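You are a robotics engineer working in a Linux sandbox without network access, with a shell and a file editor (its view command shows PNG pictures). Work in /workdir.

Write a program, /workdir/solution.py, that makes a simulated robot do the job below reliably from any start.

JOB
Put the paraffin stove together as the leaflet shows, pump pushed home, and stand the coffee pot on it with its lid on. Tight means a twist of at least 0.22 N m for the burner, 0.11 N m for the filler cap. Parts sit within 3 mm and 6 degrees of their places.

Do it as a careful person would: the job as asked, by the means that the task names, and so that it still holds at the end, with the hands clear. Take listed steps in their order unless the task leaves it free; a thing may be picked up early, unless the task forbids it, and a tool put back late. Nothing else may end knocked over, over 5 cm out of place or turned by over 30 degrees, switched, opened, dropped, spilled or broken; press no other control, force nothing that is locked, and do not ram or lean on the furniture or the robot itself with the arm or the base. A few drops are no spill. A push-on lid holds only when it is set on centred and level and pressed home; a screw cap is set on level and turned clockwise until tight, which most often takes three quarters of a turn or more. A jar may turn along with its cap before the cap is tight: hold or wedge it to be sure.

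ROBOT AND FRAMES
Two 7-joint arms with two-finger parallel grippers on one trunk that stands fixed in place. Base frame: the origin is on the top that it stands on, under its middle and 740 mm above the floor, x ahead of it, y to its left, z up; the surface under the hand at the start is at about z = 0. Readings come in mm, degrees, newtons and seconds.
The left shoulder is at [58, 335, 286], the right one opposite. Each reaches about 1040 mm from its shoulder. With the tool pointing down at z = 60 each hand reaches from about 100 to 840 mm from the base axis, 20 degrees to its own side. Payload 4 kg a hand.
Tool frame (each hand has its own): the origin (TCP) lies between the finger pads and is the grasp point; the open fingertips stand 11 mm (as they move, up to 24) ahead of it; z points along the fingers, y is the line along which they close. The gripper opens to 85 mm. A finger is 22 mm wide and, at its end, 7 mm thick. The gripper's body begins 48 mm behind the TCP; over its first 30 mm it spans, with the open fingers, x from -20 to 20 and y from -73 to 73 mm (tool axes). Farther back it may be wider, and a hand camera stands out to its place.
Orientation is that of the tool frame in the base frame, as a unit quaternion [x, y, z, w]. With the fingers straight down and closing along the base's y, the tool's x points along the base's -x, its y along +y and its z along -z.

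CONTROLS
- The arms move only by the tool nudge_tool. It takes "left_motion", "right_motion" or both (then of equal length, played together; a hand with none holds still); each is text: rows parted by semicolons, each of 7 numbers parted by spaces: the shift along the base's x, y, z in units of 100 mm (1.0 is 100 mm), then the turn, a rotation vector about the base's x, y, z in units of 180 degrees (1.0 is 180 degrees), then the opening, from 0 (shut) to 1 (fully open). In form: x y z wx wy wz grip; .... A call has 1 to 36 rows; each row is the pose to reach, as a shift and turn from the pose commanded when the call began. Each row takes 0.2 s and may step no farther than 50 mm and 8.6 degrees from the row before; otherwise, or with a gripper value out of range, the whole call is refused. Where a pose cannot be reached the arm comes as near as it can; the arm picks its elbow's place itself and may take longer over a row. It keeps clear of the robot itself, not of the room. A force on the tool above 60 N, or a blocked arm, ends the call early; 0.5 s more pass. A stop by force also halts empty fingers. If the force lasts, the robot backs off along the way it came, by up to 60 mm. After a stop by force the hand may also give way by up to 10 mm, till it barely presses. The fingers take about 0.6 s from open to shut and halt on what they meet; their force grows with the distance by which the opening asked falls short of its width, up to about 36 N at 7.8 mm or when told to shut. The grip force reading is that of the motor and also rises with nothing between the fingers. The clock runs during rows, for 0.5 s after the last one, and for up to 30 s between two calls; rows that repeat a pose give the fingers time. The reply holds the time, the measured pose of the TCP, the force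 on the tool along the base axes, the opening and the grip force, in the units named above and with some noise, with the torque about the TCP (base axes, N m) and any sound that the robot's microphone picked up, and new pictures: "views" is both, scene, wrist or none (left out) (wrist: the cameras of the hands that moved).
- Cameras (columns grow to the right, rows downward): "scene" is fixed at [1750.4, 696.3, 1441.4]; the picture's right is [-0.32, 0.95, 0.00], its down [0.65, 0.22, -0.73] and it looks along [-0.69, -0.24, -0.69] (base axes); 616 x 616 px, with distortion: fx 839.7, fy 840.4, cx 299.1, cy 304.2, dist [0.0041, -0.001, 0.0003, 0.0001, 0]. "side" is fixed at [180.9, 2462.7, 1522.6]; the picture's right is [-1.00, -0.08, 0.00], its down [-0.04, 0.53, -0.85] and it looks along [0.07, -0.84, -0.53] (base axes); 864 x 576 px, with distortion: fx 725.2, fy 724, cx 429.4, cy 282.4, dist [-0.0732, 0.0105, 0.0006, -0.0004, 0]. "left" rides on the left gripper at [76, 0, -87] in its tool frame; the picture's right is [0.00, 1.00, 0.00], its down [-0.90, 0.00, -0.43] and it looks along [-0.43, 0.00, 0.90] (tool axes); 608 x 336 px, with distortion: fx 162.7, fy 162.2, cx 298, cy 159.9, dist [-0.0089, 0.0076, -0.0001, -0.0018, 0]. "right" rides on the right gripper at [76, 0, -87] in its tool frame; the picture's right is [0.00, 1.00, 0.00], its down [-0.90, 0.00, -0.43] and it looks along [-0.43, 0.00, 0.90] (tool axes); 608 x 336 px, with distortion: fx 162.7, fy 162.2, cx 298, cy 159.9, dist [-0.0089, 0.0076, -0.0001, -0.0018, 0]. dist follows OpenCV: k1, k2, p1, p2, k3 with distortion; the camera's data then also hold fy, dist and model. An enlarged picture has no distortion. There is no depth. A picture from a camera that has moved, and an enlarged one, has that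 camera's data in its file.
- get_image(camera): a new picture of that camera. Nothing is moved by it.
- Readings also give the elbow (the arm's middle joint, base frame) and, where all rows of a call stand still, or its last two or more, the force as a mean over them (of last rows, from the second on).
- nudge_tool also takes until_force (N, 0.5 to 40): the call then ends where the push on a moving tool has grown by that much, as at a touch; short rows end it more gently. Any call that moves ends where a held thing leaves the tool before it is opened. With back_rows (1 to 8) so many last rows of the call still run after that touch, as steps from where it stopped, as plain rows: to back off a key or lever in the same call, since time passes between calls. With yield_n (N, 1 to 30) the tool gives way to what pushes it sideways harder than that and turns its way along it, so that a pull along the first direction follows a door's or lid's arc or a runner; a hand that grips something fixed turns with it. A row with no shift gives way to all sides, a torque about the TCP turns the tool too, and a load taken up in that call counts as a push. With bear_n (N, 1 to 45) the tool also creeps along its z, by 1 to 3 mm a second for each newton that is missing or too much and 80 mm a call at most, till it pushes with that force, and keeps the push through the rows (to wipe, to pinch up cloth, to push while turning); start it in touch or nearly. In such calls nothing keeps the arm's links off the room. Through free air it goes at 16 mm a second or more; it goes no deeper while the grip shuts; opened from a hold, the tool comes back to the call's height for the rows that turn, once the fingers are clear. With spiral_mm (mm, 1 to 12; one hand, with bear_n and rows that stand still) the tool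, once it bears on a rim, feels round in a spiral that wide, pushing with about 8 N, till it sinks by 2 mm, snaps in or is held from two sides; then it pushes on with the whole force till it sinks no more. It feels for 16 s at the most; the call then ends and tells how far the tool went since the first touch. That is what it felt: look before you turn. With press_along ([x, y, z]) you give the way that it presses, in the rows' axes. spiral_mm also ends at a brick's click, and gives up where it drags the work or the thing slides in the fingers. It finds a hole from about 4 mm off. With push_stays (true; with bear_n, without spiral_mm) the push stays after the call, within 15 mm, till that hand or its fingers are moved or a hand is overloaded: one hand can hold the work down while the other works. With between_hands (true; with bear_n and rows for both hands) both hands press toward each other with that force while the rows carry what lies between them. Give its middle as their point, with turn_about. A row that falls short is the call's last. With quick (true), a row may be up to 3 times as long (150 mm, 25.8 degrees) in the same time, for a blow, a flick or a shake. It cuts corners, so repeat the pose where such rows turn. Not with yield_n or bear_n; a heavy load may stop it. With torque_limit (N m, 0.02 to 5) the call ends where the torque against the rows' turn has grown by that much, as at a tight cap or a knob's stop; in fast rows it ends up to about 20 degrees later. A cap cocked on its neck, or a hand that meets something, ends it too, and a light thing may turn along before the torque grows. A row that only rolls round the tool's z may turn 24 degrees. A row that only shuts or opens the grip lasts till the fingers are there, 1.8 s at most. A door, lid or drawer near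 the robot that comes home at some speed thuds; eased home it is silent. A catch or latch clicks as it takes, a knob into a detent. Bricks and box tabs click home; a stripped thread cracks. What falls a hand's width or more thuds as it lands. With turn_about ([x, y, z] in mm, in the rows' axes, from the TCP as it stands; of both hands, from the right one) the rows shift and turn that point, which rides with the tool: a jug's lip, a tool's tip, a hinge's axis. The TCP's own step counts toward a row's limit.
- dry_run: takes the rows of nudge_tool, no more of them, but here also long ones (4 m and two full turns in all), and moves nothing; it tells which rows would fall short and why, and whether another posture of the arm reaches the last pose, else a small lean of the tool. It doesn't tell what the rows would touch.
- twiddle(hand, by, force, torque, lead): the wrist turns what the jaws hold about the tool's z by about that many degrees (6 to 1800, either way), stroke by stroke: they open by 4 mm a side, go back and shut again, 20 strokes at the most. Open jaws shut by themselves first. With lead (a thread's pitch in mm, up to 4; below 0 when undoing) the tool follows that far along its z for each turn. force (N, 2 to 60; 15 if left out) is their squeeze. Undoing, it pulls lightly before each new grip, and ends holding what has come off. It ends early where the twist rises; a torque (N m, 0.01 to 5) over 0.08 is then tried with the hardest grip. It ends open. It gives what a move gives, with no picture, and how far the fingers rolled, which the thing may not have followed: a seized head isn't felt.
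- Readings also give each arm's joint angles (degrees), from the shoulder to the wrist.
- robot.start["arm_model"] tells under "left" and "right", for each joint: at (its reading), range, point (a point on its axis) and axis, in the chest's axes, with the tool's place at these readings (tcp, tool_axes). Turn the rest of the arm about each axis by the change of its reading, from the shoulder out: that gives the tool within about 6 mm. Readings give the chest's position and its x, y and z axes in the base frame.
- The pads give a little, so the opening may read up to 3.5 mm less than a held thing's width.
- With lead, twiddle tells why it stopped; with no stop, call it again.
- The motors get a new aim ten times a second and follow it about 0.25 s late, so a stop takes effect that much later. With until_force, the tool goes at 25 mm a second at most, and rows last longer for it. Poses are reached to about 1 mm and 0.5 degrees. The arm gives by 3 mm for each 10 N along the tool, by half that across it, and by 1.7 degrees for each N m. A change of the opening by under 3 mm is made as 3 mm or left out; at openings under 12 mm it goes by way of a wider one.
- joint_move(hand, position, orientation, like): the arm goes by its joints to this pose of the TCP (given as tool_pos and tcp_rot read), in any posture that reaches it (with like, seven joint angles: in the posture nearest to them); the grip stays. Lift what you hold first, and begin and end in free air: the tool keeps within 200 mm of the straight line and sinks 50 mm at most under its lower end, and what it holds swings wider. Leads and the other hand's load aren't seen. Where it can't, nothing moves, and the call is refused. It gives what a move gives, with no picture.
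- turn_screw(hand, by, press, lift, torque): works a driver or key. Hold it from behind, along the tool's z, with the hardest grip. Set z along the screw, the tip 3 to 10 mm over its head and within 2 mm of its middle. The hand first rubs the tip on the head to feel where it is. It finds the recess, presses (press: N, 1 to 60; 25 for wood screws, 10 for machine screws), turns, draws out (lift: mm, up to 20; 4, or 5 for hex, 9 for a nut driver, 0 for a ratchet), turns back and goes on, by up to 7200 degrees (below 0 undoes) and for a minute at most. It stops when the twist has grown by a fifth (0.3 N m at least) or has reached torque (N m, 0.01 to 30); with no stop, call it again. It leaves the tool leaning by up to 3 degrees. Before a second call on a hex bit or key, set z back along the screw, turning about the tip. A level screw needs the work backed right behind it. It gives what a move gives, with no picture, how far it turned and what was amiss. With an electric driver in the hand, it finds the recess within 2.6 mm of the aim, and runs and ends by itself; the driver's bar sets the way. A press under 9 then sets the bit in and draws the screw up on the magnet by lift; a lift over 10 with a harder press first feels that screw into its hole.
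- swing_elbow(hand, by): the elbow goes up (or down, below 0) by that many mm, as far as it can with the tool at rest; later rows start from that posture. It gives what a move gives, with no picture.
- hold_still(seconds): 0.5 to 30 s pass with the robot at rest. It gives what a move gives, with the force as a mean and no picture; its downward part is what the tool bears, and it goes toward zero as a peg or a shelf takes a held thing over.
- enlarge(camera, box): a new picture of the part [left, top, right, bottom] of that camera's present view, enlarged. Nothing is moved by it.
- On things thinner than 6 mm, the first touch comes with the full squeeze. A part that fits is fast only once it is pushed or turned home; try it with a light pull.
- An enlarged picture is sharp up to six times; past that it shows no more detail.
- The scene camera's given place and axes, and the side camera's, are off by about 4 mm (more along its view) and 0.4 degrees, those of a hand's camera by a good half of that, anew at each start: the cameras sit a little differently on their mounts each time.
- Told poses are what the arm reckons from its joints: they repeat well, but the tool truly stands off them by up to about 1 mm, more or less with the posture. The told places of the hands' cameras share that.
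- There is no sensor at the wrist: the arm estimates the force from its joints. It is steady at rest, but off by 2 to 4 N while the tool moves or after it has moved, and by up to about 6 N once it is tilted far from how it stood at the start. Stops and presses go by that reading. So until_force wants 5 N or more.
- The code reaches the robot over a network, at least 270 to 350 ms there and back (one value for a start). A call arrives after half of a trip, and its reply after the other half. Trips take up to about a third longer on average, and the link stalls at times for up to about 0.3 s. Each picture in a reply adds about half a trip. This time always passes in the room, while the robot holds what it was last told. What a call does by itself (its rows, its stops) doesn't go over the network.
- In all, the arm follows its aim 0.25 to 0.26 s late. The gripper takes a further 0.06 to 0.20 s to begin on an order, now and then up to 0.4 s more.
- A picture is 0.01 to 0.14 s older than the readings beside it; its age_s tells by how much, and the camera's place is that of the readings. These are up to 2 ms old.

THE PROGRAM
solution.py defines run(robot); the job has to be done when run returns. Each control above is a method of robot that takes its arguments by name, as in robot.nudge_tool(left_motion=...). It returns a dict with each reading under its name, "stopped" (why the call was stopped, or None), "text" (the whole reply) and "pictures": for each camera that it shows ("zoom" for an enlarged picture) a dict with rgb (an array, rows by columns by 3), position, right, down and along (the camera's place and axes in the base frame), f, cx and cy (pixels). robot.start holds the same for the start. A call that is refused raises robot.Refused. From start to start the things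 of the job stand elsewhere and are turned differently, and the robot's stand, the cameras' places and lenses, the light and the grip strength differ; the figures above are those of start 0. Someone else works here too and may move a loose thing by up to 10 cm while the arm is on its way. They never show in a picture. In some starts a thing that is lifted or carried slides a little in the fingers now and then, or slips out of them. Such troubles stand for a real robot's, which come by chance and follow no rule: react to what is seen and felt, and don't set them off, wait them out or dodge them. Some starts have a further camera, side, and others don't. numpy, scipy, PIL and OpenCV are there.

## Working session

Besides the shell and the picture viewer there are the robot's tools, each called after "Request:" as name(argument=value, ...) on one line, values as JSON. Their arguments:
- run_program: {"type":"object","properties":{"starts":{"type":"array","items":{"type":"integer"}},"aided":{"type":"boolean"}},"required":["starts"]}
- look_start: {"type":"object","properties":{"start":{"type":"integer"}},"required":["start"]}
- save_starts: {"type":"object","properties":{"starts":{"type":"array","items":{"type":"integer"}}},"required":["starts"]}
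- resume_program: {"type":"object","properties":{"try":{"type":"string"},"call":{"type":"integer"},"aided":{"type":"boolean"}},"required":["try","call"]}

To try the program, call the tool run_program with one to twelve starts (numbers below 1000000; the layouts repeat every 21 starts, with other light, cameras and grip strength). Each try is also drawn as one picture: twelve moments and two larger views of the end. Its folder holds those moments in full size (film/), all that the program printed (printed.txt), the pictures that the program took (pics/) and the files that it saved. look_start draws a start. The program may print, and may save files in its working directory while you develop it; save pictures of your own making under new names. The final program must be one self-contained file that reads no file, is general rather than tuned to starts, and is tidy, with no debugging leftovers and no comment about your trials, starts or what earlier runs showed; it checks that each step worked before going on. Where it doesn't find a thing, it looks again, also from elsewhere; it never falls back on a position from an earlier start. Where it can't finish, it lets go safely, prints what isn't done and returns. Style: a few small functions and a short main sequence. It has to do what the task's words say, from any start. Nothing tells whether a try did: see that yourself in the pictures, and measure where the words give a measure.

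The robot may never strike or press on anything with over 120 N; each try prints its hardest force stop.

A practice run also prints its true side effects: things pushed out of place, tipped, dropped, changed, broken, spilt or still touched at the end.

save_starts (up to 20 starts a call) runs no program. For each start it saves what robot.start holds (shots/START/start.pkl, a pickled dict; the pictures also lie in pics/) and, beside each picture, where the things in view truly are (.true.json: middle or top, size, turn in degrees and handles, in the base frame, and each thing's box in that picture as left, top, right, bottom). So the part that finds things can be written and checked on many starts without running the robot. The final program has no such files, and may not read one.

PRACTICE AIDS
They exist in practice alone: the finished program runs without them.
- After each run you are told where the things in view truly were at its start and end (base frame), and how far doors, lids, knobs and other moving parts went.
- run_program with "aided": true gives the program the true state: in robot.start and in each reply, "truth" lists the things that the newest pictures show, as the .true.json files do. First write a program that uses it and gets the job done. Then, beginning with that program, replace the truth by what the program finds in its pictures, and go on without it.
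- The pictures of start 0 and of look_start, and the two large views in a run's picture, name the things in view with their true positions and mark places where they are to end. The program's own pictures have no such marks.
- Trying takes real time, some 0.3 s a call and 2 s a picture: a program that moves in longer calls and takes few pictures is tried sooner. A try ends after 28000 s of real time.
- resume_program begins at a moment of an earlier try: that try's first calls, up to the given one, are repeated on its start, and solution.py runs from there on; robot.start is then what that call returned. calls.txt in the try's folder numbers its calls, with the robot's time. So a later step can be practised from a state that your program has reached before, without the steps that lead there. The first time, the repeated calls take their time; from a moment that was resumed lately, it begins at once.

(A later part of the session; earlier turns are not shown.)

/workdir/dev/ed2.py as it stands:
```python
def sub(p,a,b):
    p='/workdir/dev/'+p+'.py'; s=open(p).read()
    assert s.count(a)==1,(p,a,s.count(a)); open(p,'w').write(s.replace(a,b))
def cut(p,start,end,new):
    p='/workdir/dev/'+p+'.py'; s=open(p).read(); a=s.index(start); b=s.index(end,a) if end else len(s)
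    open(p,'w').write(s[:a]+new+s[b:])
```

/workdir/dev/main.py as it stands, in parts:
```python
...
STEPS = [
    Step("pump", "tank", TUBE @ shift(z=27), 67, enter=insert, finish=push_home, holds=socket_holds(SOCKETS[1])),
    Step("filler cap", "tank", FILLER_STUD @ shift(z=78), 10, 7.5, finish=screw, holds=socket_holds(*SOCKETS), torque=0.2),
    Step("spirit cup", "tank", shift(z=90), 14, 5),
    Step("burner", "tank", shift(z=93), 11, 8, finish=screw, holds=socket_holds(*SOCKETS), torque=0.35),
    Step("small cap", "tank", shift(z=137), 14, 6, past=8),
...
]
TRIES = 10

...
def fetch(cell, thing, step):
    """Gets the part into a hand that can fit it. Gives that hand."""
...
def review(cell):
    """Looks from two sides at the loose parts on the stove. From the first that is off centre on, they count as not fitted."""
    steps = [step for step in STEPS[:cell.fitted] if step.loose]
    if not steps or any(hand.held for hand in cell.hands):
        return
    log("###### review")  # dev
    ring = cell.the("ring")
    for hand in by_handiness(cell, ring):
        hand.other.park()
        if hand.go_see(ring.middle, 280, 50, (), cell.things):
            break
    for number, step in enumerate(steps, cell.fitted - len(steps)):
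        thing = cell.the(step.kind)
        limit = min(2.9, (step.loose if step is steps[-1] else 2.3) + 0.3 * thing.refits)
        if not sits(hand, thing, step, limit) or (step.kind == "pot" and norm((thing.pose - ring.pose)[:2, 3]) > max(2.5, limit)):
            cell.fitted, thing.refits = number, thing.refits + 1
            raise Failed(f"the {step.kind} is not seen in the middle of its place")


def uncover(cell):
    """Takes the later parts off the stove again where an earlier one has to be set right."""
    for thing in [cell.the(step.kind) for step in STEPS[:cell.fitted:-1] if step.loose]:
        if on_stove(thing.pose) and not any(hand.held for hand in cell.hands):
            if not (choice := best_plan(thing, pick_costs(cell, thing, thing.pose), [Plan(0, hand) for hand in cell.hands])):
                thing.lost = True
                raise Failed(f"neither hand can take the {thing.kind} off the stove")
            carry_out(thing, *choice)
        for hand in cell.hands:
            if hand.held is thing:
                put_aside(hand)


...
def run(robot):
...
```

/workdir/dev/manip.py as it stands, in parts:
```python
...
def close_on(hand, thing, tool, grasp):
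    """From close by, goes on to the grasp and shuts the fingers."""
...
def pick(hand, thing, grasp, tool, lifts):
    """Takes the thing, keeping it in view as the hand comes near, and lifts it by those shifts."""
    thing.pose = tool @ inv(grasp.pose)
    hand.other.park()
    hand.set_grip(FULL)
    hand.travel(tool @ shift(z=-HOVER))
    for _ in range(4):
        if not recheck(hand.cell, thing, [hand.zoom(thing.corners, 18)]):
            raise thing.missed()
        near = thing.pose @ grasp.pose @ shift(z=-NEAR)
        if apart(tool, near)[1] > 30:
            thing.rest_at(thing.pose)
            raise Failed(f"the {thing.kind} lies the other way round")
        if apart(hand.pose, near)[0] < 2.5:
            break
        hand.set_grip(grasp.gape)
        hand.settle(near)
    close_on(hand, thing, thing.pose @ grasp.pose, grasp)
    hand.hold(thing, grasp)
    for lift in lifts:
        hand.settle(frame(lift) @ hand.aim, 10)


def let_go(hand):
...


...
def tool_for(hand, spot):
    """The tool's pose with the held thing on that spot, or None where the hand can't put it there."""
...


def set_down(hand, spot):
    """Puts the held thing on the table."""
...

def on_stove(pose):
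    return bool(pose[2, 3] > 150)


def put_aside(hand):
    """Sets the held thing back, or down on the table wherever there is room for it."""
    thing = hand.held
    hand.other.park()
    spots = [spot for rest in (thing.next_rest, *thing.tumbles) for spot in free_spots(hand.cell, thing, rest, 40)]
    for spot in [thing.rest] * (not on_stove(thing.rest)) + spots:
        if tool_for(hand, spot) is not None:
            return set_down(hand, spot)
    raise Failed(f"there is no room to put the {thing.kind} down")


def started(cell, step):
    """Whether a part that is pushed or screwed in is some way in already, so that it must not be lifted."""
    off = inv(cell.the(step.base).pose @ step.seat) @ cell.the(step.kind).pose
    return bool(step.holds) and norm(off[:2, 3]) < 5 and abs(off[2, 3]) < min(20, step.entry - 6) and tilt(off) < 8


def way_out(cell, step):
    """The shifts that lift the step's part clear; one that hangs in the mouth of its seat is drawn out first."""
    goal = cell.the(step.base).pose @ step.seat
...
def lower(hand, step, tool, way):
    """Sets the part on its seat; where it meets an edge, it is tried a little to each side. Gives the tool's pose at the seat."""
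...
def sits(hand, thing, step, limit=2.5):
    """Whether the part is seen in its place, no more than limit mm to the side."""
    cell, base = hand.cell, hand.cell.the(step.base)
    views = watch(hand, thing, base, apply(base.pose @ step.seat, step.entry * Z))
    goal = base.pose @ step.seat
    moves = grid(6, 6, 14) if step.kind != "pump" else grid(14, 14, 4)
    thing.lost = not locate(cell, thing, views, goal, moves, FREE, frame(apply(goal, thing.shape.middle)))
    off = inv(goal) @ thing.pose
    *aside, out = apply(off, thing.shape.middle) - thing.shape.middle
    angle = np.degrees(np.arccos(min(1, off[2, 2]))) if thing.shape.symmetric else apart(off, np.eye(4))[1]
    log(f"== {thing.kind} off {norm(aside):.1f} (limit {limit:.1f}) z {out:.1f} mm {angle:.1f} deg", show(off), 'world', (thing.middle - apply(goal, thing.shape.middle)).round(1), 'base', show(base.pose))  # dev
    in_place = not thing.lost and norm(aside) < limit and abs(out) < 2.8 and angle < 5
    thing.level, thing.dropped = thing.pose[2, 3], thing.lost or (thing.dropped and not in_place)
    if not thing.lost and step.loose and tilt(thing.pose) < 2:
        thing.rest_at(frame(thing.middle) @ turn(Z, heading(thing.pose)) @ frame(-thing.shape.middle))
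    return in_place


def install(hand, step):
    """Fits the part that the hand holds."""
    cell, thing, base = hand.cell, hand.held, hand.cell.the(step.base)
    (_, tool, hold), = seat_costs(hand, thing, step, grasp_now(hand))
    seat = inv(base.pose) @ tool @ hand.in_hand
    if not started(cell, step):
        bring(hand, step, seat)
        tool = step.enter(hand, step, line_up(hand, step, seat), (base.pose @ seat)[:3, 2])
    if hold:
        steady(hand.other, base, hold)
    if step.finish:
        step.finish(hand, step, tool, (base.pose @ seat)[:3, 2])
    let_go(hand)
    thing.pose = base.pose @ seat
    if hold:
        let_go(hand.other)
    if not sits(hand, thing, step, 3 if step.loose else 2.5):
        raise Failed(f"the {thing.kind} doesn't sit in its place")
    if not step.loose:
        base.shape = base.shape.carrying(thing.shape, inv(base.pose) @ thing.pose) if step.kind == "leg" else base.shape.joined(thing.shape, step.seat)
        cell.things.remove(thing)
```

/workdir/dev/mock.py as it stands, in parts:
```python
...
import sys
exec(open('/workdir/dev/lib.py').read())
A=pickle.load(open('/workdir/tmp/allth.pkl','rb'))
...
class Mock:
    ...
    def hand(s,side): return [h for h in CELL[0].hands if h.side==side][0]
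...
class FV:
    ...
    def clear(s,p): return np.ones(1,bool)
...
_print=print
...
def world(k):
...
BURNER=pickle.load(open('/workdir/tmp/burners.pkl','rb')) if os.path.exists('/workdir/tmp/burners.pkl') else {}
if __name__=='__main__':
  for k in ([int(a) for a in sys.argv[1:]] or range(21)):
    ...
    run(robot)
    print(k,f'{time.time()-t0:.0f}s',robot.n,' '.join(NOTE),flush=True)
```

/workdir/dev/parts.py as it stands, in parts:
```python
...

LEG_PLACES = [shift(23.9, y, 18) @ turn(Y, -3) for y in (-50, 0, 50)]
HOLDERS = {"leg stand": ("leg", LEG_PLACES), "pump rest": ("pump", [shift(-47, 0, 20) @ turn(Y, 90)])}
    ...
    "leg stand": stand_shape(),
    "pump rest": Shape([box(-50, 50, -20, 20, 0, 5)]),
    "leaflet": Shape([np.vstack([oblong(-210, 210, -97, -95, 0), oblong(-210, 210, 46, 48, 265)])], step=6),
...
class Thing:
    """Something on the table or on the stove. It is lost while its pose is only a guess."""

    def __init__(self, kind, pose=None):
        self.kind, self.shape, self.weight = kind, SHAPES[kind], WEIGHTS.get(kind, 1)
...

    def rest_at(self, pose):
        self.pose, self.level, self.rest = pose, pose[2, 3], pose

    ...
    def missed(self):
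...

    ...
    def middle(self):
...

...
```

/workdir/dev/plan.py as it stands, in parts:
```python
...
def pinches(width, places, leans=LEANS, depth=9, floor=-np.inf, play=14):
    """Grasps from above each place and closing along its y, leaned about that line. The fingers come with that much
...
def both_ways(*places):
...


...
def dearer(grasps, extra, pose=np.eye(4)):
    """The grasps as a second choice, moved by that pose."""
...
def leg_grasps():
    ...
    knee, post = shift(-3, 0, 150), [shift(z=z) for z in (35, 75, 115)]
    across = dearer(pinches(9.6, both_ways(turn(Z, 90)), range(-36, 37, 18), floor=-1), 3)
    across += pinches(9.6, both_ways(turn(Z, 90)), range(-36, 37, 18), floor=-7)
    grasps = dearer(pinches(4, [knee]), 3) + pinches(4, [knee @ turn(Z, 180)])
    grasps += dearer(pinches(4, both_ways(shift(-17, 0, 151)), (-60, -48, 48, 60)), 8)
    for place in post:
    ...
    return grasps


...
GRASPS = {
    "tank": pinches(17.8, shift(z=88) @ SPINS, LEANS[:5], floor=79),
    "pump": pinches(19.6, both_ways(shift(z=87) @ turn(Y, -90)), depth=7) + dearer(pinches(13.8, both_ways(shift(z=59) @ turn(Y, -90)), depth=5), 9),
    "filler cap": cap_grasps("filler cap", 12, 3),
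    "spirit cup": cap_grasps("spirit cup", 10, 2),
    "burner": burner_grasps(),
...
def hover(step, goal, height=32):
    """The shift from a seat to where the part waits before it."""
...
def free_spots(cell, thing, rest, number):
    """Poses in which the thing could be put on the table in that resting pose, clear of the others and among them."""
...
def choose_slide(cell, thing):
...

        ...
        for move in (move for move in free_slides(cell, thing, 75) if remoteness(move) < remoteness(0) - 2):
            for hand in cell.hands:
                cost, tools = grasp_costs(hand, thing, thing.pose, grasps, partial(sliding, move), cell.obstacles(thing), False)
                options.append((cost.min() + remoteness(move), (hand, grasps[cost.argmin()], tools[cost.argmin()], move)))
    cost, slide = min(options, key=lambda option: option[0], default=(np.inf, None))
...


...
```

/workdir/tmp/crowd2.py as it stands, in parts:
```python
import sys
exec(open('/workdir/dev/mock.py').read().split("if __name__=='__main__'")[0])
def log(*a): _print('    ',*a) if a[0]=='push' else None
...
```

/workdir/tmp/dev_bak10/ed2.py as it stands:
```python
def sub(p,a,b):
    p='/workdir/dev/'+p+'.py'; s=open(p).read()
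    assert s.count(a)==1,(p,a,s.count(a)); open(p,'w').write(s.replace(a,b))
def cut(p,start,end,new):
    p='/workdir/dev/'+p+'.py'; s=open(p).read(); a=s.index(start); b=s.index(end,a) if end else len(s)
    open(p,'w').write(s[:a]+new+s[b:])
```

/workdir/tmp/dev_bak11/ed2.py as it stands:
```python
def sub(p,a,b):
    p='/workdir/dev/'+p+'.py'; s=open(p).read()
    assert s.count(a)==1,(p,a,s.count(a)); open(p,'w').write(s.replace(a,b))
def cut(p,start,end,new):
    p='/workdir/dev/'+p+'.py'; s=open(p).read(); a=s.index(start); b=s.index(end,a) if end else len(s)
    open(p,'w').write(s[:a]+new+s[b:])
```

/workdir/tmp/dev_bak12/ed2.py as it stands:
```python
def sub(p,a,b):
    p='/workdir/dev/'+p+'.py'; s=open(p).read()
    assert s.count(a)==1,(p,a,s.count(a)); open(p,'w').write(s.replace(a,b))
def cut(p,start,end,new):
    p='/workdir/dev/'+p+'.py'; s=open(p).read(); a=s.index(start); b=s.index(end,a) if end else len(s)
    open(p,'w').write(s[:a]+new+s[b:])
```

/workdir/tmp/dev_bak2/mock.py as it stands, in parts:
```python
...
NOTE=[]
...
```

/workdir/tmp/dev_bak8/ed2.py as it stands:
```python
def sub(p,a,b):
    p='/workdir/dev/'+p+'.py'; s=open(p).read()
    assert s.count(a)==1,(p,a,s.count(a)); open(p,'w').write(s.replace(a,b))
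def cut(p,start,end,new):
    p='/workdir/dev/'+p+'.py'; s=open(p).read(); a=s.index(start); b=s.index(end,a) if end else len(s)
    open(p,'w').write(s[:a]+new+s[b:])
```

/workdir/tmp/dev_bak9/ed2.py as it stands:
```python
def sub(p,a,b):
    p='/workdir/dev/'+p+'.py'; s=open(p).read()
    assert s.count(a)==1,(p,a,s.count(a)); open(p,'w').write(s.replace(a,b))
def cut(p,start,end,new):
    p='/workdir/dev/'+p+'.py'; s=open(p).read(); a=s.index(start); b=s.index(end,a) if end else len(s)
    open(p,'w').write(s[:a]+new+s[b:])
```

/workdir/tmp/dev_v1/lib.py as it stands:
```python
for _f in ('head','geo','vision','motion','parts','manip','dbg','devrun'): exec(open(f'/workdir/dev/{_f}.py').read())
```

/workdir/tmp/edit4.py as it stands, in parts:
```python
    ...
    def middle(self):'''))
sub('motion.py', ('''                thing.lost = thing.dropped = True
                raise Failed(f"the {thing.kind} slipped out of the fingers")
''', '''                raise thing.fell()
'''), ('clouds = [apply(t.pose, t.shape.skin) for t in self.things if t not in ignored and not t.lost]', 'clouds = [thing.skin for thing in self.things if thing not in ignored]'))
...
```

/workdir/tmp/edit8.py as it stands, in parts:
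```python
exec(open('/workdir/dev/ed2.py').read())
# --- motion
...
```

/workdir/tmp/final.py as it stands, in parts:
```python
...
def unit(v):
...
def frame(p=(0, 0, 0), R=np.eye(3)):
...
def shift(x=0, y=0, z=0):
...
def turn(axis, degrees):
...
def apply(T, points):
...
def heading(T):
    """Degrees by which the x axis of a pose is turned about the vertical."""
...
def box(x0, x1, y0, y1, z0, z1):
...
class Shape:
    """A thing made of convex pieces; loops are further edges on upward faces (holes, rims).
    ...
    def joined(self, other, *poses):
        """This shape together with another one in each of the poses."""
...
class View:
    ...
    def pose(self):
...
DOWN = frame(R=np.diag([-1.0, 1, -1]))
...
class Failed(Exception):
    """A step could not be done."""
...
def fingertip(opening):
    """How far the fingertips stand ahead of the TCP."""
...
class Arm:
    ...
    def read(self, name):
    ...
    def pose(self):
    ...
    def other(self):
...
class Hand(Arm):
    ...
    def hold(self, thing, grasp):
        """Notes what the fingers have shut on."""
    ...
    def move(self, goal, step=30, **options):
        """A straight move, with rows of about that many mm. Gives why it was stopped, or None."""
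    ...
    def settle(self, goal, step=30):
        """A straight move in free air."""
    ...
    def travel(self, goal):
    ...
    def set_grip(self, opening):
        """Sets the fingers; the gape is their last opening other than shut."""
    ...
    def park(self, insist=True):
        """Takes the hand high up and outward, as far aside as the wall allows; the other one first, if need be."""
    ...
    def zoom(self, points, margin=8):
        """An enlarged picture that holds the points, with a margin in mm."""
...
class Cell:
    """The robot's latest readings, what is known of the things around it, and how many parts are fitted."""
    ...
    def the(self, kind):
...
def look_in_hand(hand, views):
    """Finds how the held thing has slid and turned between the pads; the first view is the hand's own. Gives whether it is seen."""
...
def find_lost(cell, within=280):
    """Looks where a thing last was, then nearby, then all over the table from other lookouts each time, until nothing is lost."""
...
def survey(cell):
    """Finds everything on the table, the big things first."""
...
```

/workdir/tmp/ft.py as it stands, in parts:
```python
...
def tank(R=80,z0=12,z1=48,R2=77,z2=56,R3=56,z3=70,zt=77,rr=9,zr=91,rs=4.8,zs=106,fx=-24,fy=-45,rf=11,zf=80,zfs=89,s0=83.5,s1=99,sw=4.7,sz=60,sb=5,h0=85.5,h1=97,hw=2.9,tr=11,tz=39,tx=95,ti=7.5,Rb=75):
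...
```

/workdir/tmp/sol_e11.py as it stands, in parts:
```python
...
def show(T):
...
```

```bash
cd /workdir && cp -r dev tmp/dev_bak14 && cat > tmp/edit15.py <<'E'
exec(open('/workdir/dev/ed2.py').read())
sub('parts','''LEG_PLACES = [''','''def rest_shape():
    cradle = [box(-3, 3, -8.4, 8.4, 5, 13), box(-3, 3, 8.4, 14.6, 5, 21.5), box(-3, 3, -14.6, -8.4, 5, 21.5)]
    return Shape([box(-50, 50, -20, 20, 0, 5)] + [piece + x * X for piece in cradle for x in (-40.2, 14.2)])


LEG_PLACES = [''')
sub('parts','"pump rest": Shape([box(-50, 50, -20, 20, 0, 5)]),','"pump rest": rest_shape(),')
sub('parts','''It is lost while its pose is only a guess."""''','''It is lost while its pose is only a guess.
    Its offset, where known, is how far it rests to the side of its place on the stove."""''')
sub('parts','self.pose, self.level, self.rest = pose, pose[2, 3], pose','self.pose, self.level, self.rest, self.offset = pose, pose[2, 3], pose, None')
sub('plan','''    across = dearer(pinches(9.6, both_ways(turn(Z, 90)), range(-36, 37, 18), floor=-1), 3)
    across += pinches(9.6, both_ways(turn(Z, 90)), range(-36, 37, 18), floor=-7)
''','''    across = []
    for floor, extra in ((-7, 0), (-4, 3), (-1, 8)):
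        across += dearer(pinches(9.6, both_ways(turn(Z, 90)), range(-36, 37, 18), floor=floor), extra)
''')
sub('manip','''and lifts it by those shifts."""''','''and lifts it by those shifts.
    The grasp counts as a snag until it has held through the lift."""''')
sub('manip','''    close_on(hand, thing, thing.pose @ grasp.pose, grasp)
    hand.hold(thing, grasp)
    for lift in lifts:
        hand.settle(frame(lift) @ hand.aim, 10)
''','''    thing.rest = thing.pose
    close_on(hand, thing, thing.pose @ grasp.pose, grasp)
    hand.hold(thing, grasp)
    hand.snags.append(hand.posture)
    for lift in lifts:
        hand.settle(frame(lift) @ hand.aim, 10)
    hand.snags.pop()
''')
cut('manip','def put_aside(','def started(','''def put_aside(hand):
    """Sets the held thing back, or on the table wherever there is room; at worst just as it hangs in the fingers."""
    thing, hanging = hand.held, DOWN @ hand.in_hand
    hanging[2, 3] += max(fingertip(hand.width), -apply(hanging, thing.shape.corners)[:, 2].min())
    hand.other.park()
    if not on_stove(thing.rest) and tool_for(hand, thing.rest) is not None:
        return set_down(hand, thing.rest)
    for rest in (thing.next_rest, *thing.tumbles, hanging):
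        for spot in free_spots(hand.cell, thing, rest, 40):
            if tool_for(hand, spot) is not None:
                set_down(hand, spot)
                if rest is hanging:
                    thing.dropped = True
                    raise thing.missed()
                return
    raise Failed(f"there is no room to put the {thing.kind} down")


''')
sub('manip','''abs(out) < 2.8 and angle < 5
''','''abs(out) < 2.8 and angle < min(5, 2 * limit + 0.3)
''')
sub('manip','''        thing.rest_at(frame(thing.middle) @ turn(Z, heading(thing.pose)) @ frame(-thing.shape.middle))
    return in_place
''','''        thing.rest_at(frame(thing.middle) @ turn(Z, heading(thing.pose)) @ frame(-thing.shape.middle))
        if thing.shape.symmetric and norm(aside) < 6 and abs(out) < 2.8:
            thing.offset = (thing.pose - goal)[:3, 3] * [1, 1, 0]
    return in_place


def centre(hand, step):
    """Sets a loose part that was lifted off the stove back where the same camera saw it, less its offset."""
    thing = hand.held
    goal = frame(-thing.offset) @ thing.rest
    hand.travel(hover(step, goal, 10) @ goal @ inv(hand.in_hand))
    look_in_hand(hand, [hand.zoom(thing.corners, 15)])
    lower(hand, step, goal @ inv(hand.in_hand), Z)
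    let_go(hand)
    thing.rest_at(goal)
''')
sub('manip','''    """Fits the part that the hand holds."""
    cell, thing, base = hand.cell, hand.held, hand.cell.the(step.base)
''','''    """Fits the part that the hand holds; any but a loose one is checked and becomes part of its base."""
    cell, thing, base = hand.cell, hand.held, hand.cell.the(step.base)
    if thing.offset is not None:
        return centre(hand, step)
''')
sub('manip','''    if not sits(hand, thing, step, 3 if step.loose else 2.5):
        raise Failed(f"the {thing.kind} doesn't sit in its place")
    if not step.loose:
        base.shape''','''    if not step.loose:
        if not sits(hand, thing, step):
            raise Failed(f"the {thing.kind} doesn't sit in its place")
        base.shape''')
sub('main','TRIES = 10','TRIES = 15')
sub('main','limit = min(2.9, (step.loose if step is steps[-1] else 2.3) + 0.3 * thing.refits)','limit = min(2.9, (step.loose if step is steps[-1] else 2.2) + 0.15 * thing.refits)')
sub('main','''    for hand in cell.hands:
        with suppress(Failed):
            if hand.held:''','''    for hand in 3 * cell.hands:
        with suppress(Failed):
            if hand.held:''')
E
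python3 tmp/edit15.py; grep -n "\.rest\b" dev/{parts,look,find,plan,manip,main}.py
```

```text
dev/parts.py:106:        self.pose, self.level, self.rest, self.offset = pose, pose[2, 3], pose, None
dev/parts.py:110:        if norm((self.pose - self.rest)[:2, 3]) < 15:
dev/parts.py:111:            self.pose = self.rest
dev/parts.py:130:        return np.vstack([apply(pose, self.shape.skin) for pose in (self.pose, self.rest)[:1 + self.lost]])
dev/parts.py:147:        return max(self.tumbles, key=lambda rest: rest[2, :3] @ self.rest[2, :3])
dev/find.py:92:    if norm(apply(pose, thing.shape.marks) - apply(thing.rest, thing.shape.marks), axis=1).max() < 15:
dev/find.py:146:    thing.pose, thing.lost = thing.rest, best[0] < enough
dev/find.py:170:        rests = ([] if thing.dropped else [thing.rest]) + (thing.tumbles if thing.dropped or anyhow else [])
dev/manip.py:34:    thing.rest = thing.pose
dev/manip.py:54:    thing.rest_at(frame(thing.pose[:3, 3] * [1, 1, 0], thing.rest[:3, :3]))
dev/manip.py:118:    if not on_stove(thing.rest) and tool_for(hand, thing.rest) is not None:
dev/manip.py:119:        return set_down(hand, thing.rest)
dev/manip.py:292:    goal = frame(-thing.offset) @ thing.rest
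```

```bash
cd /workdir && cat > tmp/edit15b.py <<'E'
exec(open('/workdir/dev/ed2.py').read())
sub('manip','''def on_stove(pose):
    return bool(pose[2, 3] > 150)''','''def on_stove(cell, pose):
    return bool(norm((pose - cell.the("tank").pose)[:2, 3]) < 110 and pose[2, 3] > 15)''')
sub('manip','on_stove(thing.rest)','on_stove(hand.cell, thing.rest)')
sub('main','on_stove(thing.pose)','on_stove(cell, thing.pose)')
sub('manip','''    thing.pose = base.pose @ seat
    if hold:''','''    thing.rest_at(base.pose @ seat)
    if hold:''')
E
python3 tmp/edit15b.py && cat > tmp/pa.py <<'E'
import sys; sys.argv=['x']
src=open('/workdir/dev/mock.py').read().replace("if __name__=='__main__':","if 0:")
exec(src)
RNG=np.random.default_rng(1)
for k in (8,3,13):
    world(k); robot=Mock(k); cell=Cell(robot); survey(cell)
    for kind in ('leg','pot','burner','lid','leg','pump','ring','leg'):
        t=cell.the(kind); h=cell.hands[RNG.integers(2)]; h.park(); NOTE.clear()
        g=GRASPS[kind][RNG.integers(len(GRASPS[kind]))]
        g=g._replace(pose=g.pose@turn(Y,RNG.uniform(-40,40)))
        old=t.pose; t.rest_at(cell.the('tank').pose@shift(z=176))
        robot.width[h.side]=g.width; h.gape=g.gape; h.grip=50; h.set_grip(0); t.pose=h.pose@inv(g.pose); h.hold(t,g)
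        t0=time.time()
        try: put_aside(h); r='ok'
        except Failed as e: r=str(e)
        _print(k,kind,h.side,r,'held' if h.held else '',show(t.pose),NOTE,round(time.time()-t0))
        h.held=None; t.lost=t.dropped=False; t.rest_at(old)
E
OMP_NUM_THREADS=1 python3 tmp/pa.py
```

```text
8 leg left ok  [83.95 79.92  1.9 ] ypr [-135.    0.  -90.] [] 7
8 pot right ok  [ 414.76 -108.21   62.87] ypr [-82.88  34.94 -94.94] [] 29
8 burner left ok  [399.01 120.99   9.55] ypr [135.  68.  -0.] [] 1
8 lid right ok  [460.  40.   0.] ypr [-165.    0.    0.] [] 1
8 leg left ok  [165.55 102.     1.9 ] ypr [ 0.  0. 90.] [] 5
8 pump left ok  [233.86  13.86   6.88] ypr [-135.   86.   -0.] [] 0
8 ring left ok  [ 240. -220.   10.] ypr [  0.   0. 180.] [] 1
8 leg left ok  [ 320.   -265.85    4.54] ypr [-90. -71.   0.] [] 2
3 leg right the leg is not where it was  [386.86 -10.72 139.24] ypr [ 45.    -0.   147.43] [] 10
3 pot right ok  [ 400. -100.    0.] ypr [-0.  0. -0.] [] 6
3 burner left ok  [400.   -33.11   9.55] ypr [ 90. -68.   0.] [] 1
3 lid left ok  [400. -60.   0.] ypr [90.  0.  0.] [] 0
3 leg right ok  [374.45 -38.     1.9 ] ypr [180.   0. -90.] [] 7
3 pump right ok  [373.86 -46.14   6.88] ypr [-135.   86.   -0.] [] 1
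3 ring left ok  [ 240. -160.   10.] ypr [-75.  -0. 180.] [] 1
3 leg right the leg is not where it was  [382.12 -25.99   0.52] ypr [45.    0.   15.96] [] 11
13 leg right ok  [ 497.98 -142.02    4.8 ] ypr [-135.   90.    0.] [] 4
13 pot right ok  [ 453.4  -182.52   65.11] ypr [-142.12  -34.94  -94.94] [] 26
13 burner right ok  [360.  -29.   23.5] ypr [180.  75.  90.] [] 3
13 lid left ok  [380.    -6.82  36.77] ypr [  90.   40. -180.] [] 3
13 leg right ok  [ 340.08 -163.95    1.9 ] ypr [45.  0. 90.] [] 8
13 pump right ok  [312.12  20.     6.88] ypr [-0. 86. -0.] [] 1
13 ring left ok  [240. -60.   0.] ypr [-165.    0.    0.] [] 0
13 leg right ok  [ 340.08 -163.95    1.9 ] ypr [45. -0. 90.] [] 7
```

```bash
cd /workdir && python3 - <<'E'
exec(open('/workdir/dev/ed2.py').read())
sub('manip','''                    thing.dropped = True
                    raise thing.missed()
''','''                    thing.lost = thing.dropped = True
                    raise Failed(f"the {thing.kind} had to be put down as it hung in the fingers")
''')
E
(OMP_NUM_THREADS=1 timeout 560 python3 dev/mock.py 0 1 2 3 4 5 6 7 8 9 10 > tmp/mockA.txt 2>&1 &) ; OMP_NUM_THREADS=1 timeout 560 python3 dev/mock.py 11 12 13 14 15 16 17 18 19 20 > tmp/mockB.txt 2>&1; sleep 5; cat tmp/mockA.txt tmp/mockB.txt | cut -c1-260
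```

```text
0 64s 241 T11.8 |pum R5.1 [25,0.1] |fil L6.7> L2.3 |spi R0.5 |bur L18.0> L4.9 |sma R1.1 |lar R1.4 |leg L0.7 |leg L0.8 |leg L2.1 |rin L0.6 |pot L0.7 |lid L0.4
1 218s 239 T14.4 R0.3> |pum L2.1 |fil L3.5 |spi L0.5 |bur L9.2> L2.7 |sma L1.3 |lar R0.7 |leg L6.4i |leg L2.9 |leg L1.6 |rin L1.9 |pot L0.7 |lid L1.1
2 197s 243 T107.6 L0.3> |pum L2.2 |fil R2.3 |spi R1.3 |bur R9.6> L2.7 |sma L1.1 |lar L0.7 |leg L1.0 |leg R0.4 |leg L0.6 |rin L0.6 |pot L0.7 |lid L0.4
11 73s 267 T7.9 |pum L3.4 |fil R3.5 |spi R0.5 |bur L9.2> R2.6 |sma R1.1 |lar L0.7 |leg L1.0 [55,0.6] |leg L0.8 |leg L0.6 |rin L0.6 |pot R0.7 |lid R0.4
12 85s 253 T6.3 |pum R2.3 |fil L3.0 |spi R0.5 |bur L12.6> R2.3 |sma L1.1 |lar L0.7 |leg L0.4 |leg L0.4 |leg L0.3 |rin L0.6 |pot SLIDE(np.float64(21.9), 'left', 11, array([-156.,  -36.,    0.]), 78) SLIDE(np.float64(2.1), 'right', 5.333333333333333, array([-118
```

```bash
cd /workdir; pgrep -af mock.py; cat tmp/mockA.txt tmp/mockB.txt | cut -c1-330; grep -n "as it hung" dev/manip.py; grep -n "def on_stove" -A2 dev/manip.py; uptime
```

```text
0 64s 241 T11.8 |pum R5.1 [25,0.1] |fil L6.7> L2.3 |spi R0.5 |bur L18.0> L4.9 |sma R1.1 |lar R1.4 |leg L0.7 |leg L0.8 |leg L2.1 |rin L0.6 |pot L0.7 |lid L0.4
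1 218s 239 T14.4 R0.3> |pum L2.1 |fil L3.5 |spi L0.5 |bur L9.2> L2.7 |sma L1.3 |lar R0.7 |leg L6.4i |leg L2.9 |leg L1.6 |rin L1.9 |pot L0.7 |lid L1.1
2 197s 243 T107.6 L0.3> |pum L2.2 |fil R2.3 |spi R1.3 |bur R9.6> L2.7 |sma L1.1 |lar L0.7 |leg L1.0 |leg R0.4 |leg L0.6 |rin L0.6 |pot L0.7 |lid L0.4
11 73s 267 T7.9 |pum L3.4 |fil R3.5 |spi R0.5 |bur L9.2> R2.6 |sma R1.1 |lar L0.7 |leg L1.0 [55,0.6] |leg L0.8 |leg L0.6 |rin L0.6 |pot R0.7 |lid R0.4
12 85s 253 T6.3 |pum R2.3 |fil L3.0 |spi R0.5 |bur L12.6> R2.3 |sma L1.1 |lar L0.7 |leg L0.4 |leg L0.4 |leg L0.3 |rin L0.6 |pot SLIDE(np.float64(21.9), 'left', 11, array([-156.,  -36.,    0.]), 78) SLIDE(np.float64(2.1), 'right', 5.333333333333333, array([-118.,  -21.,    0.]), 34) R1.3 |lid L0.5
126:                    raise Failed(f"the {thing.kind} had to be put down as it hung in the fingers")
109:def on_stove(cell, pose):
110-    return bool(norm((pose - cell.the("tank").pose)[:2, 3]) < 110 and pose[2, 3] > 15)
111-
 22:22:21 up 1 day,  1:17,  0 users,  load average: 0.00, 0.27, 0.79
```

```bash
cd /workdir && cat > tmp/mk13.py <<'E'
import sys; ks=[int(a) for a in sys.argv[1:]]; sys.argv=['x']
exec(open('/workdir/dev/mock.py').read().replace("if __name__=='__main__':","if 0:"))
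class N(list):
    def append(s,x): _print(f'{time.time()-t0:.0f}s',x,flush=True)
NOTE=N()
for k in ks:
    t0=time.time(); RNG=np.random.default_rng(k); world(k); run(Mock(k))
E
(OMP_NUM_THREADS=1 timeout 400 python3 tmp/mk13.py 3 > tmp/m3.txt 2>&1 &); OMP_NUM_THREADS=1 timeout 400 python3 tmp/mk13.py 13 > tmp/m13.txt 2>&1; tr '\n' ' ' < tmp/m13.txt | cut -c1-2500; echo; tr '\n' ' ' < tmp/m3.txt | cut -c1-2500; grep -h "^cpu" runs/037_*/log.txt runs/036_*/log.txt | tr '\n' ' '
```

```text
14s T18.7 128s |pum 129s L14.2 130s |fil 135s R2.3 137s |spi 139s R0.5 140s |bur 154s R26.9> 159s L2.5 163s |sma 164s R1.9 165s |lar 167s R0.8 168s |leg 169s L0.7 169s |leg 170s R1.3 171s |leg 171s L0.9 172s |rin 174s L0.6 175s |pot 178s SLIDE(np.float64(44.2), 'left', 11, array([-35.,  20.,   0.]), 42) 178s SLIDE(np.float64(38.7), 'left', 11, array([-21.,  34.,   0.]), 4) 253s Linf 254s FAILED(neither hand can take the pot to its place) 255s |pot 328s Linf 329s FAILED(neither hand can take the pot to its place) 330s |pot 

13s T106.5 209s L0.3> 210s |pum 213s L2.2 215s |fil 221s R3.5 233s |spi 235s L0.5 237s |bur 252s L9.0> 257s L2.5 259s |sma 262s L1.6 263s |lar 265s R1.4 268s |leg 269s L1.0 269s |leg 270s R0.5 271s |leg 272s R0.3 272s |rin 274s L0.6 277s |pot 278s L0.7 280s |lid 281s L0.4 
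cpu 532 cpu 537 cpu 619 cpu 474 cpu 554 cpu 915 cpu 427 cpu 467 cpu 634 cpu 574 cpu 629 cpu 405 cpu 416 cpu 451 cpu 431 cpu 521 cpu 533 cpu 588 
```

```bash
cd /workdir && grep -n "^slide\|^plan pot\|^push\|trouble\|^plan tank\|FAILED" runs/037_start286/log.txt runs/03[3-6]_start{160,181,202,223,244,265}/log.txt 2>/dev/null | cut -c1-200; cat dev/lib.py; cat > tmp/mk13b.py <<'E'
import sys; sys.argv=['x']
exec(open('/workdir/dev/mock.py').read().replace("if __name__=='__main__':","if 0:"))
RNG=np.random.default_rng(13); world(13); cell=Cell(Mock(13)); survey(cell)
for t in cell.things: _print(t.kind,t.middle.round(),round(heading(t.pose)))
_print([h.shoulder for h in cell.hands], cell.wall)
E
OMP_NUM_THREADS=1 python3 tmp/mk13b.py
```

```text
runs/037_start286/log.txt:191:trouble 18.0
runs/037_start286/log.txt:373:!!!! FAILED the spirit cup is not where it was
runs/037_start286/log.txt:918:!!!! FAILED the ring is not seen in the middle of its place
runs/037_start286/log.txt:976:slide 43.8 left 11 [-35.  20.   0.] 44
runs/037_start286/log.txt:1000:slide 36.7 left 11 [-39. -70.   0.] 22
runs/037_start286/log.txt:1019:slide 30.4 left 11 [-44. -67.   0.] 16
runs/037_start286/log.txt:1034:!!!! FAILED the left hand didn't get where it should
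runs/037_start286/log.txt:1046:!!!! FAILED the pot has slid in the fingers
runs/037_start286/log.txt:1063:plan pot left 0.7 grasp 0 first 0.3 None
runs/037_start286/log.txt:1070:!!!! FAILED the pot is not where it was
runs/037_start286/log.txt:1153:plan pot left 0.7 grasp 0 first 0.3 None
runs/035_start223/log.txt:201:trouble 18.2
runs/035_start223/log.txt:217:!!!! FAILED the left hand missed the pump
runs/035_start223/log.txt:243:!!!! FAILED the left hand missed the pump
runs/035_start223/log.txt:695:!!!! FAILED the large cap slipped out of the fingers
runs/035_start223/log.txt:1103:!!!! FAILED the ring is not seen in the middle of its place
runs/035_start223/log.txt:1162:!!!! FAILED the ring is not seen in the middle of its place
runs/035_start223/log.txt:1226:slide 38.8 left 11 [-85. -85.   0.] 42
runs/035_start223/log.txt:1251:slide 24.1 left 11 [-73. -33.   0.] 32
runs/035_start223/log.txt:1256:!!!! FAILED the pot is not where it was
runs/035_start223/log.txt:1341:slide 25.8 left 11 [-109.  -50.    0.] 38
runs/035_start223/log.txt:1362:slide 4.1 right 5.333333333333333 [-97. -70.   0.] 42
runs/035_start223/log.txt:1369:!!!! FAILED the pot is not where it was
runs/035_start223/log.txt:1448:slide 10.8 right 8.0 [-128.  -97.    0.] 40
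runs/035_start223/log.txt:1465:plan pot right 4.9 grasp 28 first 1.4 None
runs/035_start223/log.txt:1540:!!!! FAILED the pot is not seen in the middle of its place
runs/035_start223/log.txt:1555:plan pot left 0.7 grasp 13 first 0.3 None
for _f in ('head','geo','vision','motion','parts','look','find','plan','manip','main','dbg','devrun'): exec(compile(open(f'/workdir/dev/{_f}.py').read(),_f+'.py','exec'))
leaflet's room [805. 278. 135.] -9
tank [553. -10.  53.] -18
pot [1002.   -1.   46.] 78
ring [215. -82.   5.] -93
leg stand [332. 117.  22.] -91
lid [750. 105.  20.] -6
pump rest [823. -10.  11.] 23
peg [ 405. -105.   11.] 0
spirit cup [ 662. -253.    7.] -145
large cap [464. 163.  14.] -70
filler cap [ 656. -179.    9.] -165
burner [ 740. -167.   20.] -14
small cap [732. -72.  10.] 142
leg [282. 124.  99.] -91
leg [332. 123.  99.] -91
leg [382. 122.  99.] -91
pump [824. -10.  20.] 23
[array([ 59.8, 330. , 285.6]), array([  59.8, -330. ,  285.6])] [  0.   1. 470.]
```

```bash
cd /workdir && cat > tmp/pot13.py <<'E'
import sys; args=sys.argv[1:]; sys.argv=['x']
src=open('/workdir/dev/mock.py').read().replace("if __name__=='__main__':","if 0:")
if args[0]=='old': src=src.replace("exec(open('/workdir/dev/lib.py').read())","exec(open('/workdir/dev/lib.py').read().replace('/workdir/dev/','/workdir/tmp/dev_bak14/'))")
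exec(src)
SW=float(args[1])
_draw=draw
def draw(thing,hand,grasp,tool,move):
    p0=thing.pose; _draw(thing,hand,grasp,tool,move)
    g=tool[:3,3]*[1,1,0]; c=p0[:3,3]*[1,1,0]; L=norm(c-g); d0=unit(c-g)
    for i in range(50):
        g=g+move/50; c=g+L*unit(c-g)
    a=SW*np.degrees(np.arctan2(np.cross(d0,unit(c-g))[2],d0@unit(c-g)))*(grasp.width>10)
    thing.rest_at(frame(g)@turn(Z,a)@frame(-g)@frame(move)@p0); _print('  drawn',hand.side,round(grasp.width),move.round(),'->',thing.pose[:2,3].round(),round(heading(thing.pose)),flush=True)
_push=push
def push(thing,hand,tool,move): _print('  push',thing.kind,hand.side,move.round()); _push(thing,hand,tool,move)
for k in map(int,args[2:]):
    RNG=np.random.default_rng(k); world(k); cell=Cell(Mock(k)); survey(cell); tank=cell.the('tank')
    for st in STEPS[:9]:
        t=cell.the(st.kind); tank.shape=tank.shape.joined(t.shape,st.seat); cell.things.remove(t)
    cell.the('ring').rest_at(tank.pose@STEPS[9].seat); NOTE.clear(); t0=time.time(); _print(k,'pot',cell.the('pot').pose[:2,3].round(),round(heading(cell.the('pot').pose)))
    for i in range(2):
        try: find_lost(cell); h=fetch(cell,cell.the('pot'),STEPS[10]); _print('  got',h.side,NOTE[-1],round(time.time()-t0)); break
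        except Failed as e: _print('  ',e,round(time.time()-t0),flush=True)
E
(OMP_NUM_THREADS=1 timeout 500 sh -c 'python3 tmp/pot13.py old 0 13; python3 tmp/pot13.py old 0.7 13' > tmp/a.txt 2>&1 &) ; OMP_NUM_THREADS=1 timeout 500 sh -c 'python3 tmp/pot13.py new 0.7 13; python3 tmp/pot13.py new 0 13' > tmp/b.txt 2>&1; sleep 3; cat tmp/a.txt; echo; cat tmp/b.txt; sed -n 976,1064p runs/037_start286/log.txt | grep -v "enlarge\|joint_move" | cut -c1-210
```

```text
13 pot [1002.   -1.] 78
  drawn left 11 [-35.  20.   0.] -> [967.  19.] 78
  drawn left 11 [-21.  34.   0.] -> [947.  54.] 78
   neither hand can take the pot to its place 73
   neither hand can take the pot to its place 132
13 pot [1002.   -1.] 78
  drawn left 11 [-35.  20.   0.] -> [989.  21.] 92
  drawn left 11 [-39.  10.   0.] -> [972.  37.] 105
  drawn left 11 [-29.  27.   0.] -> [951.  69.] 111
  got right M29.2/26.1 87

13 pot [1002.   -1.] 78
  drawn left 11 [-35.  20.   0.] -> [989.  21.] 92
  drawn left 11 [-39.  10.   0.] -> [972.  37.] 105
  drawn left 11 [-29.  27.   0.] -> [951.  69.] 111
  got right M29.2/26.1 84
13 pot [1002.   -1.] 78
  drawn left 11 [-35.  20.   0.] -> [967.  19.] 78
  drawn left 11 [-21.  34.   0.] -> [947.  54.] 78
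   neither hand can take the pot to its place 70
   neither hand can take the pot to its place 137
slide 43.8 left 11 [-35.  20.   0.] 44
#745 t=1902.9 nudge_tool  L p=[554.2, 89.8, 325.6] F=[0.0, -2.8, 1.3] T=[0.37, 0.26, 0.01] w=84.8 g=0.0 
   located pot 0.65 [1001.45   -1.58   -0.66] ypr [78.2  -0.01  0.  ] moved [-1.24 -0.68 -0.64] ypr [-0.08 -0.   -0.  ] [0.65 0.65 0.65 0.65]
#750 t=1914.6 nudge_tool  L p=[937.3, 103.1, 74.0] F=[0.5, -1.4, -0.7] T=[0.0, 0.2, 0.26] w=30.7 g=0.1 
#751 t=1915.6 nudge_tool  L p=[964.5, 97.4, 68.4] F=[-0.1, -2.5, -0.5] T=[0.08, 0.23, 0.46] w=30.7 g=0.0 
   located pot 0.64 [1001.44   -1.45   -0.5 ] ypr [78.22 -0.01  0.  ] moved [0.12 0.04 0.16] ypr [ 0.02  0.   -0.  ] [0.64 0.64 0.43 0.42]
#753 t=1917.5 nudge_tool  L p=[964.7, 97.5, 68.5] F=[-0.4, -2.1, -0.3] T=[0.06, 0.29, 0.4] w=30.7 g=0.0 
#754 t=1920.2 nudge_tool {'until_force': 12} L p=[1005.0, 90.4, 59.0] F=[1.2, -2.5, -0.1] T=[0.02, 0.34, 0.43] w=30.7 g=0.0 
#755 t=1921.7 nudge_tool  L p=[1005.5, 88.1, 64.6] F=[0.0, -2.6, 2.8] T=[-0.63, 0.52, 0.32] w=11.2 g=40.6 
#756 t=1923.3 nudge_tool  L p=[971.9, 108.3, 64.2] F=[1.0, -4.4, 2.8] T=[-0.61, 0.34, 0.52] w=11.2 g=40.8 
#757 t=1924.6 nudge_tool  L p=[970.9, 109.8, 63.4] F=[0.8, -3.6, 4.0] T=[-0.77, 0.26, 0.43] w=11.5 g=40.4 
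#758 t=1925.6 nudge_tool  L p=[971.6, 111.4, 60.3] F=[0.4, -3.2, 5.1] T=[-0.87, 0.17, 0.6] w=12.2 g=40.7 
#759 t=1928.0 nudge_tool  L p=[971.8, 110.4, 62.7] F=[-0.5, -2.0, -0.4] T=[0.01, 0.22, 0.4] w=31.4 g=0.2 left hand out of reach, approached as far as the arm can: row 1 (row 1: the arm can't take that pose from
#760 t=1929.8 nudge_tool  L p=[901.5, 124.9, 65.2] F=[0.5, -1.9, 1.0] T=[0.05, 0.7, 0.5] w=31.4 g=0.1 
   located pot 0.66 [983.77  18.99  -0.  ] ypr [88.13 -0.01  0.  ] moved [ -0.23 -16.59   0.  ] ypr [9.85 0.   0.  ] [0.2  0.66 0.66 0.66]
slide 36.7 left 11 [-39. -70.   0.] 22
#762 t=1933.5 nudge_tool  L p=[901.7, 125.1, 65.0] F=[0.5, -2.0, 1.2] T=[0.05, 0.7, 0.51] w=85.1 g=0.0 
   located pot 0.66 [984.49  18.4   -0.62] ypr [88.06 -0.01  0.  ] moved [-0.56 -0.74 -0.62] ypr [-0.07  0.   -0.  ] [0.66 0.66 0.66 0.43]
#765 t=1937.4 nudge_tool  L p=[906.6, 131.1, 77.8] F=[1.0, -0.8, -0.3] T=[0.03, 0.42, 0.21] w=30.7 g=0.1 
#766 t=1938.4 nudge_tool  L p=[933.9, 124.1, 70.9] F=[0.4, -1.4, 0.5] T=[0.08, 0.51, 0.34] w=30.7 g=0.1 
   located pot 0.65 [984.5   18.54  -0.33] ypr [88.11 -0.01  0.  ] moved [ 0.14 -0.01  0.29] ypr [ 0.04  0.   -0.  ] [0.65 0.65 0.65 0.42]
#768 t=1940.2 nudge_tool  L p=[933.9, 123.8, 70.9] F=[0.2, -1.5, 0.5] T=[0.02, 0.56, 0.34] w=30.7 g=0.0 
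#769 t=1942.9 nudge_tool {'until_force': 12} L p=[973.1, 113.6, 60.4] F=[0.7, -1.3, -0.6] T=[-0.09, 0.32, 0.35] w=30.7 g=0.1 
#770 t=1944.3 nudge_tool  L p=[973.8, 111.6, 65.4] F=[0.2, -3.7, 1.3] T=[-0.52, 0.31, 0.48] w=11.2 g=40.7 
#771 t=1946.8 nudge_tool  L p=[936.7, 45.9, 66.0] F=[1.5, 1.2, 3.0] T=[-0.53, 0.42, 0.31] w=11.2 g=41.2 
#772 t=1947.8 nudge_tool  L p=[936.2, 44.0, 65.3] F=[1.0, 0.3, 5.5] T=[-0.89, 0.3, 0.68] w=11.2 g=40.3 
#773 t=1949.0 nudge_tool  L p=[934.9, 43.9, 61.6] F=[2.0, 1.9, 5.4] T=[-1.0, 0.17, 0.43] w=12.2 g=40.7 
#774 t=1951.1 nudge_tool  L p=[934.7, 43.0, 64.1] F=[-0.2, -1.8, 0.1] T=[0.06, 0.32, 0.41] w=31.4 g=0.1 left hand out of reach, approached as far as the arm can: row 1 (row 1: the arm can't take that pose from 
#775 t=1953.7 nudge_tool  L p=[864.8, 57.2, 66.9] F=[0.5, -2.4, -0.8] T=[0.17, 0.08, 0.5] w=31.4 g=0.1 
   located pot 0.69 [948.   -49.44  -0.  ] ypr [90.5  -0.01  0.  ] moved [-1.2  -2.03  0.  ] ypr [2.37 0.   0.  ] [0.69 0.69 0.69 0.69]
slide 30.4 left 11 [-44. -67.   0.] 16
#777 t=1957.1 nudge_tool  L p=[864.9, 57.2, 67.2] F=[0.4, -2.5, -0.8] T=[0.17, 0.1, 0.5] w=85.1 g=0.1 
   located pot 0.66 [948.25 -49.54  -0.67] ypr [90.4  -0.01  0.  ] moved [-0.11 -0.25 -0.67] ypr [-0.11 -0.   -0.  ] [0.66 0.66 0.66 0.66]
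#780 t=1962.4 nudge_tool  L p=[874.5, 79.3, 81.0] F=[0.7, -2.1, -0.4] T=[0.12, 0.34, 0.37] w=31.4 g=0.0 
#781 t=1964.2 nudge_tool  L p=[899.3, 67.0, 73.7] F=[0.3, -2.4, -0.5] T=[-0.03, 0.36, 0.39] w=31.4 g=0.1 
   located pot 0.64 [948.2  -49.59  -0.38] ypr [90.4  -0.01  0.  ] moved [-0.04  0.05  0.29] ypr [ 0.01  0.   -0.  ] [0.64 0.64 0.64 0.46]
#783 t=1966.8 nudge_tool  L p=[899.2, 66.8, 72.7] F=[1.0, -2.3, -0.5] T=[-0.14, 0.31, 0.23] w=31.4 g=0.0 
#784 t=1969.5 nudge_tool {'until_force': 12} L p=[934.4, 48.0, 60.6] F=[0.2, -1.8, 0.8] T=[0.12, 0.37, 0.35] w=31.4 g=0.0 
#785 t=1971.1 nudge_tool  L p=[935.1, 46.9, 64.3] F=[1.2, -3.1, 3.4] T=[-0.46, 0.83, 0.26] w=11.2 g=41.2 
#786 t=1973.6 nudge_tool  L p=[892.7, -16.8, 65.0] F=[2.1, -1.8, 3.6] T=[-0.29, 0.56, 0.65] w=11.2 g=40.4 
#787 t=1974.6 nudge_tool  L p=[892.3, -17.4, 65.7] F=[2.1, 0.4, 6.8] T=[-0.76, 0.69, 0.39] w=11.2 g=40.5 
#788 t=1975.7 nudge_tool  L p=[892.6, -18.7, 64.6] F=[2.5, 2.4, 8.9] T=[-0.95, 0.67, 0.24] w=11.5 g=40.9 
!!!! FAILED the left hand didn't get where it should
#789 t=1978.1 nudge_tool  L p=[887.3, -21.9, 80.6] F=[-0.1, -2.7, -3.1] T=[0.5, 0.56, 0.42] w=10.9 g=40.5 
###### pot
#795 t=2023.5 nudge_tool  L p=[325.4, -100.4, 161.7] F=[0.9, -1.8, -2.2] T=[0.18, 0.35, 0.03] w=10.9 g=41.0 
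   located pot 0.18 [323.97  19.34 119.55] ypr [-52.51 -33.9  123.8 ] moved [ 11.17  12.14 -29.25] ypr [  1.11 -12.02  20.41] [0.12 0.13 0.18 0.16]
   located pot 0.40 [320.47 -14.54  75.53] ypr [-34.33 -44.89  84.71] moved [  0.93 -31.62   3.58] ypr [ 9.94  3.42 -7.71] [0.12 0.27 0.27 0.4 ]
!!!! FAILED the pot has slid in the fingers
#797 t=2027.9 nudge_tool  L p=[325.9, -100.6, 191.5] F=[-0.1, -2.3, -4.9] T=[0.11, -0.13, 0.08] w=10.9 g=40.8 
###### pot
#802 t=2068.8 nudge_tool  L p=[338.2, -22.6, 107.2] F=[0.2, -3.7, 4.0] T=[0.27, 0.07, -0.25] w=10.9 g=41.0 
#803 t=2069.8 nudge_tool  L p=[337.9, -21.4, 103.2] F=[-0.7, -2.5, 3.2] T=[0.22, 0.01, -0.07] w=10.9 g=40.9 
#804 t=2070.9 nudge_tool  L p=[338.0, -22.8, 104.8] F=[-1.4, -4.4, -2.2] T=[0.34, -0.11, -0.16] w=10.9 g=40.9 
   located pot 0.12 [227.69 -52.03  48.19] ypr [-0.6   1.49 -2.46] moved [-12.55 -12.78  14.53] ypr [-0.44  1.83 -3.28] [0.07 0.12 0.12 0.12]
   located pot 0.13 [209.54 -37.22  40.89] ypr [-12.42   5.97   1.37] moved [-30.79   1.87   7.13] ypr [-12.33   6.13   0.49] [0.07 0.13 0.13 0.13]
#806 t=2073.6 nudge_tool  L p=[338.5, -22.2, 100.9] F=[0.3, -2.0, 2.0] T=[0.1, 0.07, -0.08] w=10.9 g=41.0 
#807 t=2077.8 nudge_tool {'until_force': 6} L p=[338.4, -22.0, 72.7] F=[-1.1, -3.8, -2.1] T=[0.32, -0.25, -0.24] w=10.9 g=40.5 stopped in row 16 (left hand): the force on the tool changed by as much as was aske
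#808 t=2079.2 nudge_tool  L p=[338.1, -23.0, 72.8] F=[-0.6, -3.3, 0.9] T=[0.22, -0.08, -0.09] w=31.4 g=0.0 
#809 t=2081.1 nudge_tool  L p=[377.9, 26.5, 102.1] F=[-0.1, -3.6, 0.6] T=[0.11, 0.03, -0.24] w=31.4 g=0.0 
plan pot left 0.7 grasp 0 first 0.3 None
#810 t=2084.1 nudge_tool  L p=[377.4, 26.7, 101.8] F=[-2.3, -2.3, -0.5] T=[0.01, 0.16, -0.1] w=85.1 g=0.1 
```

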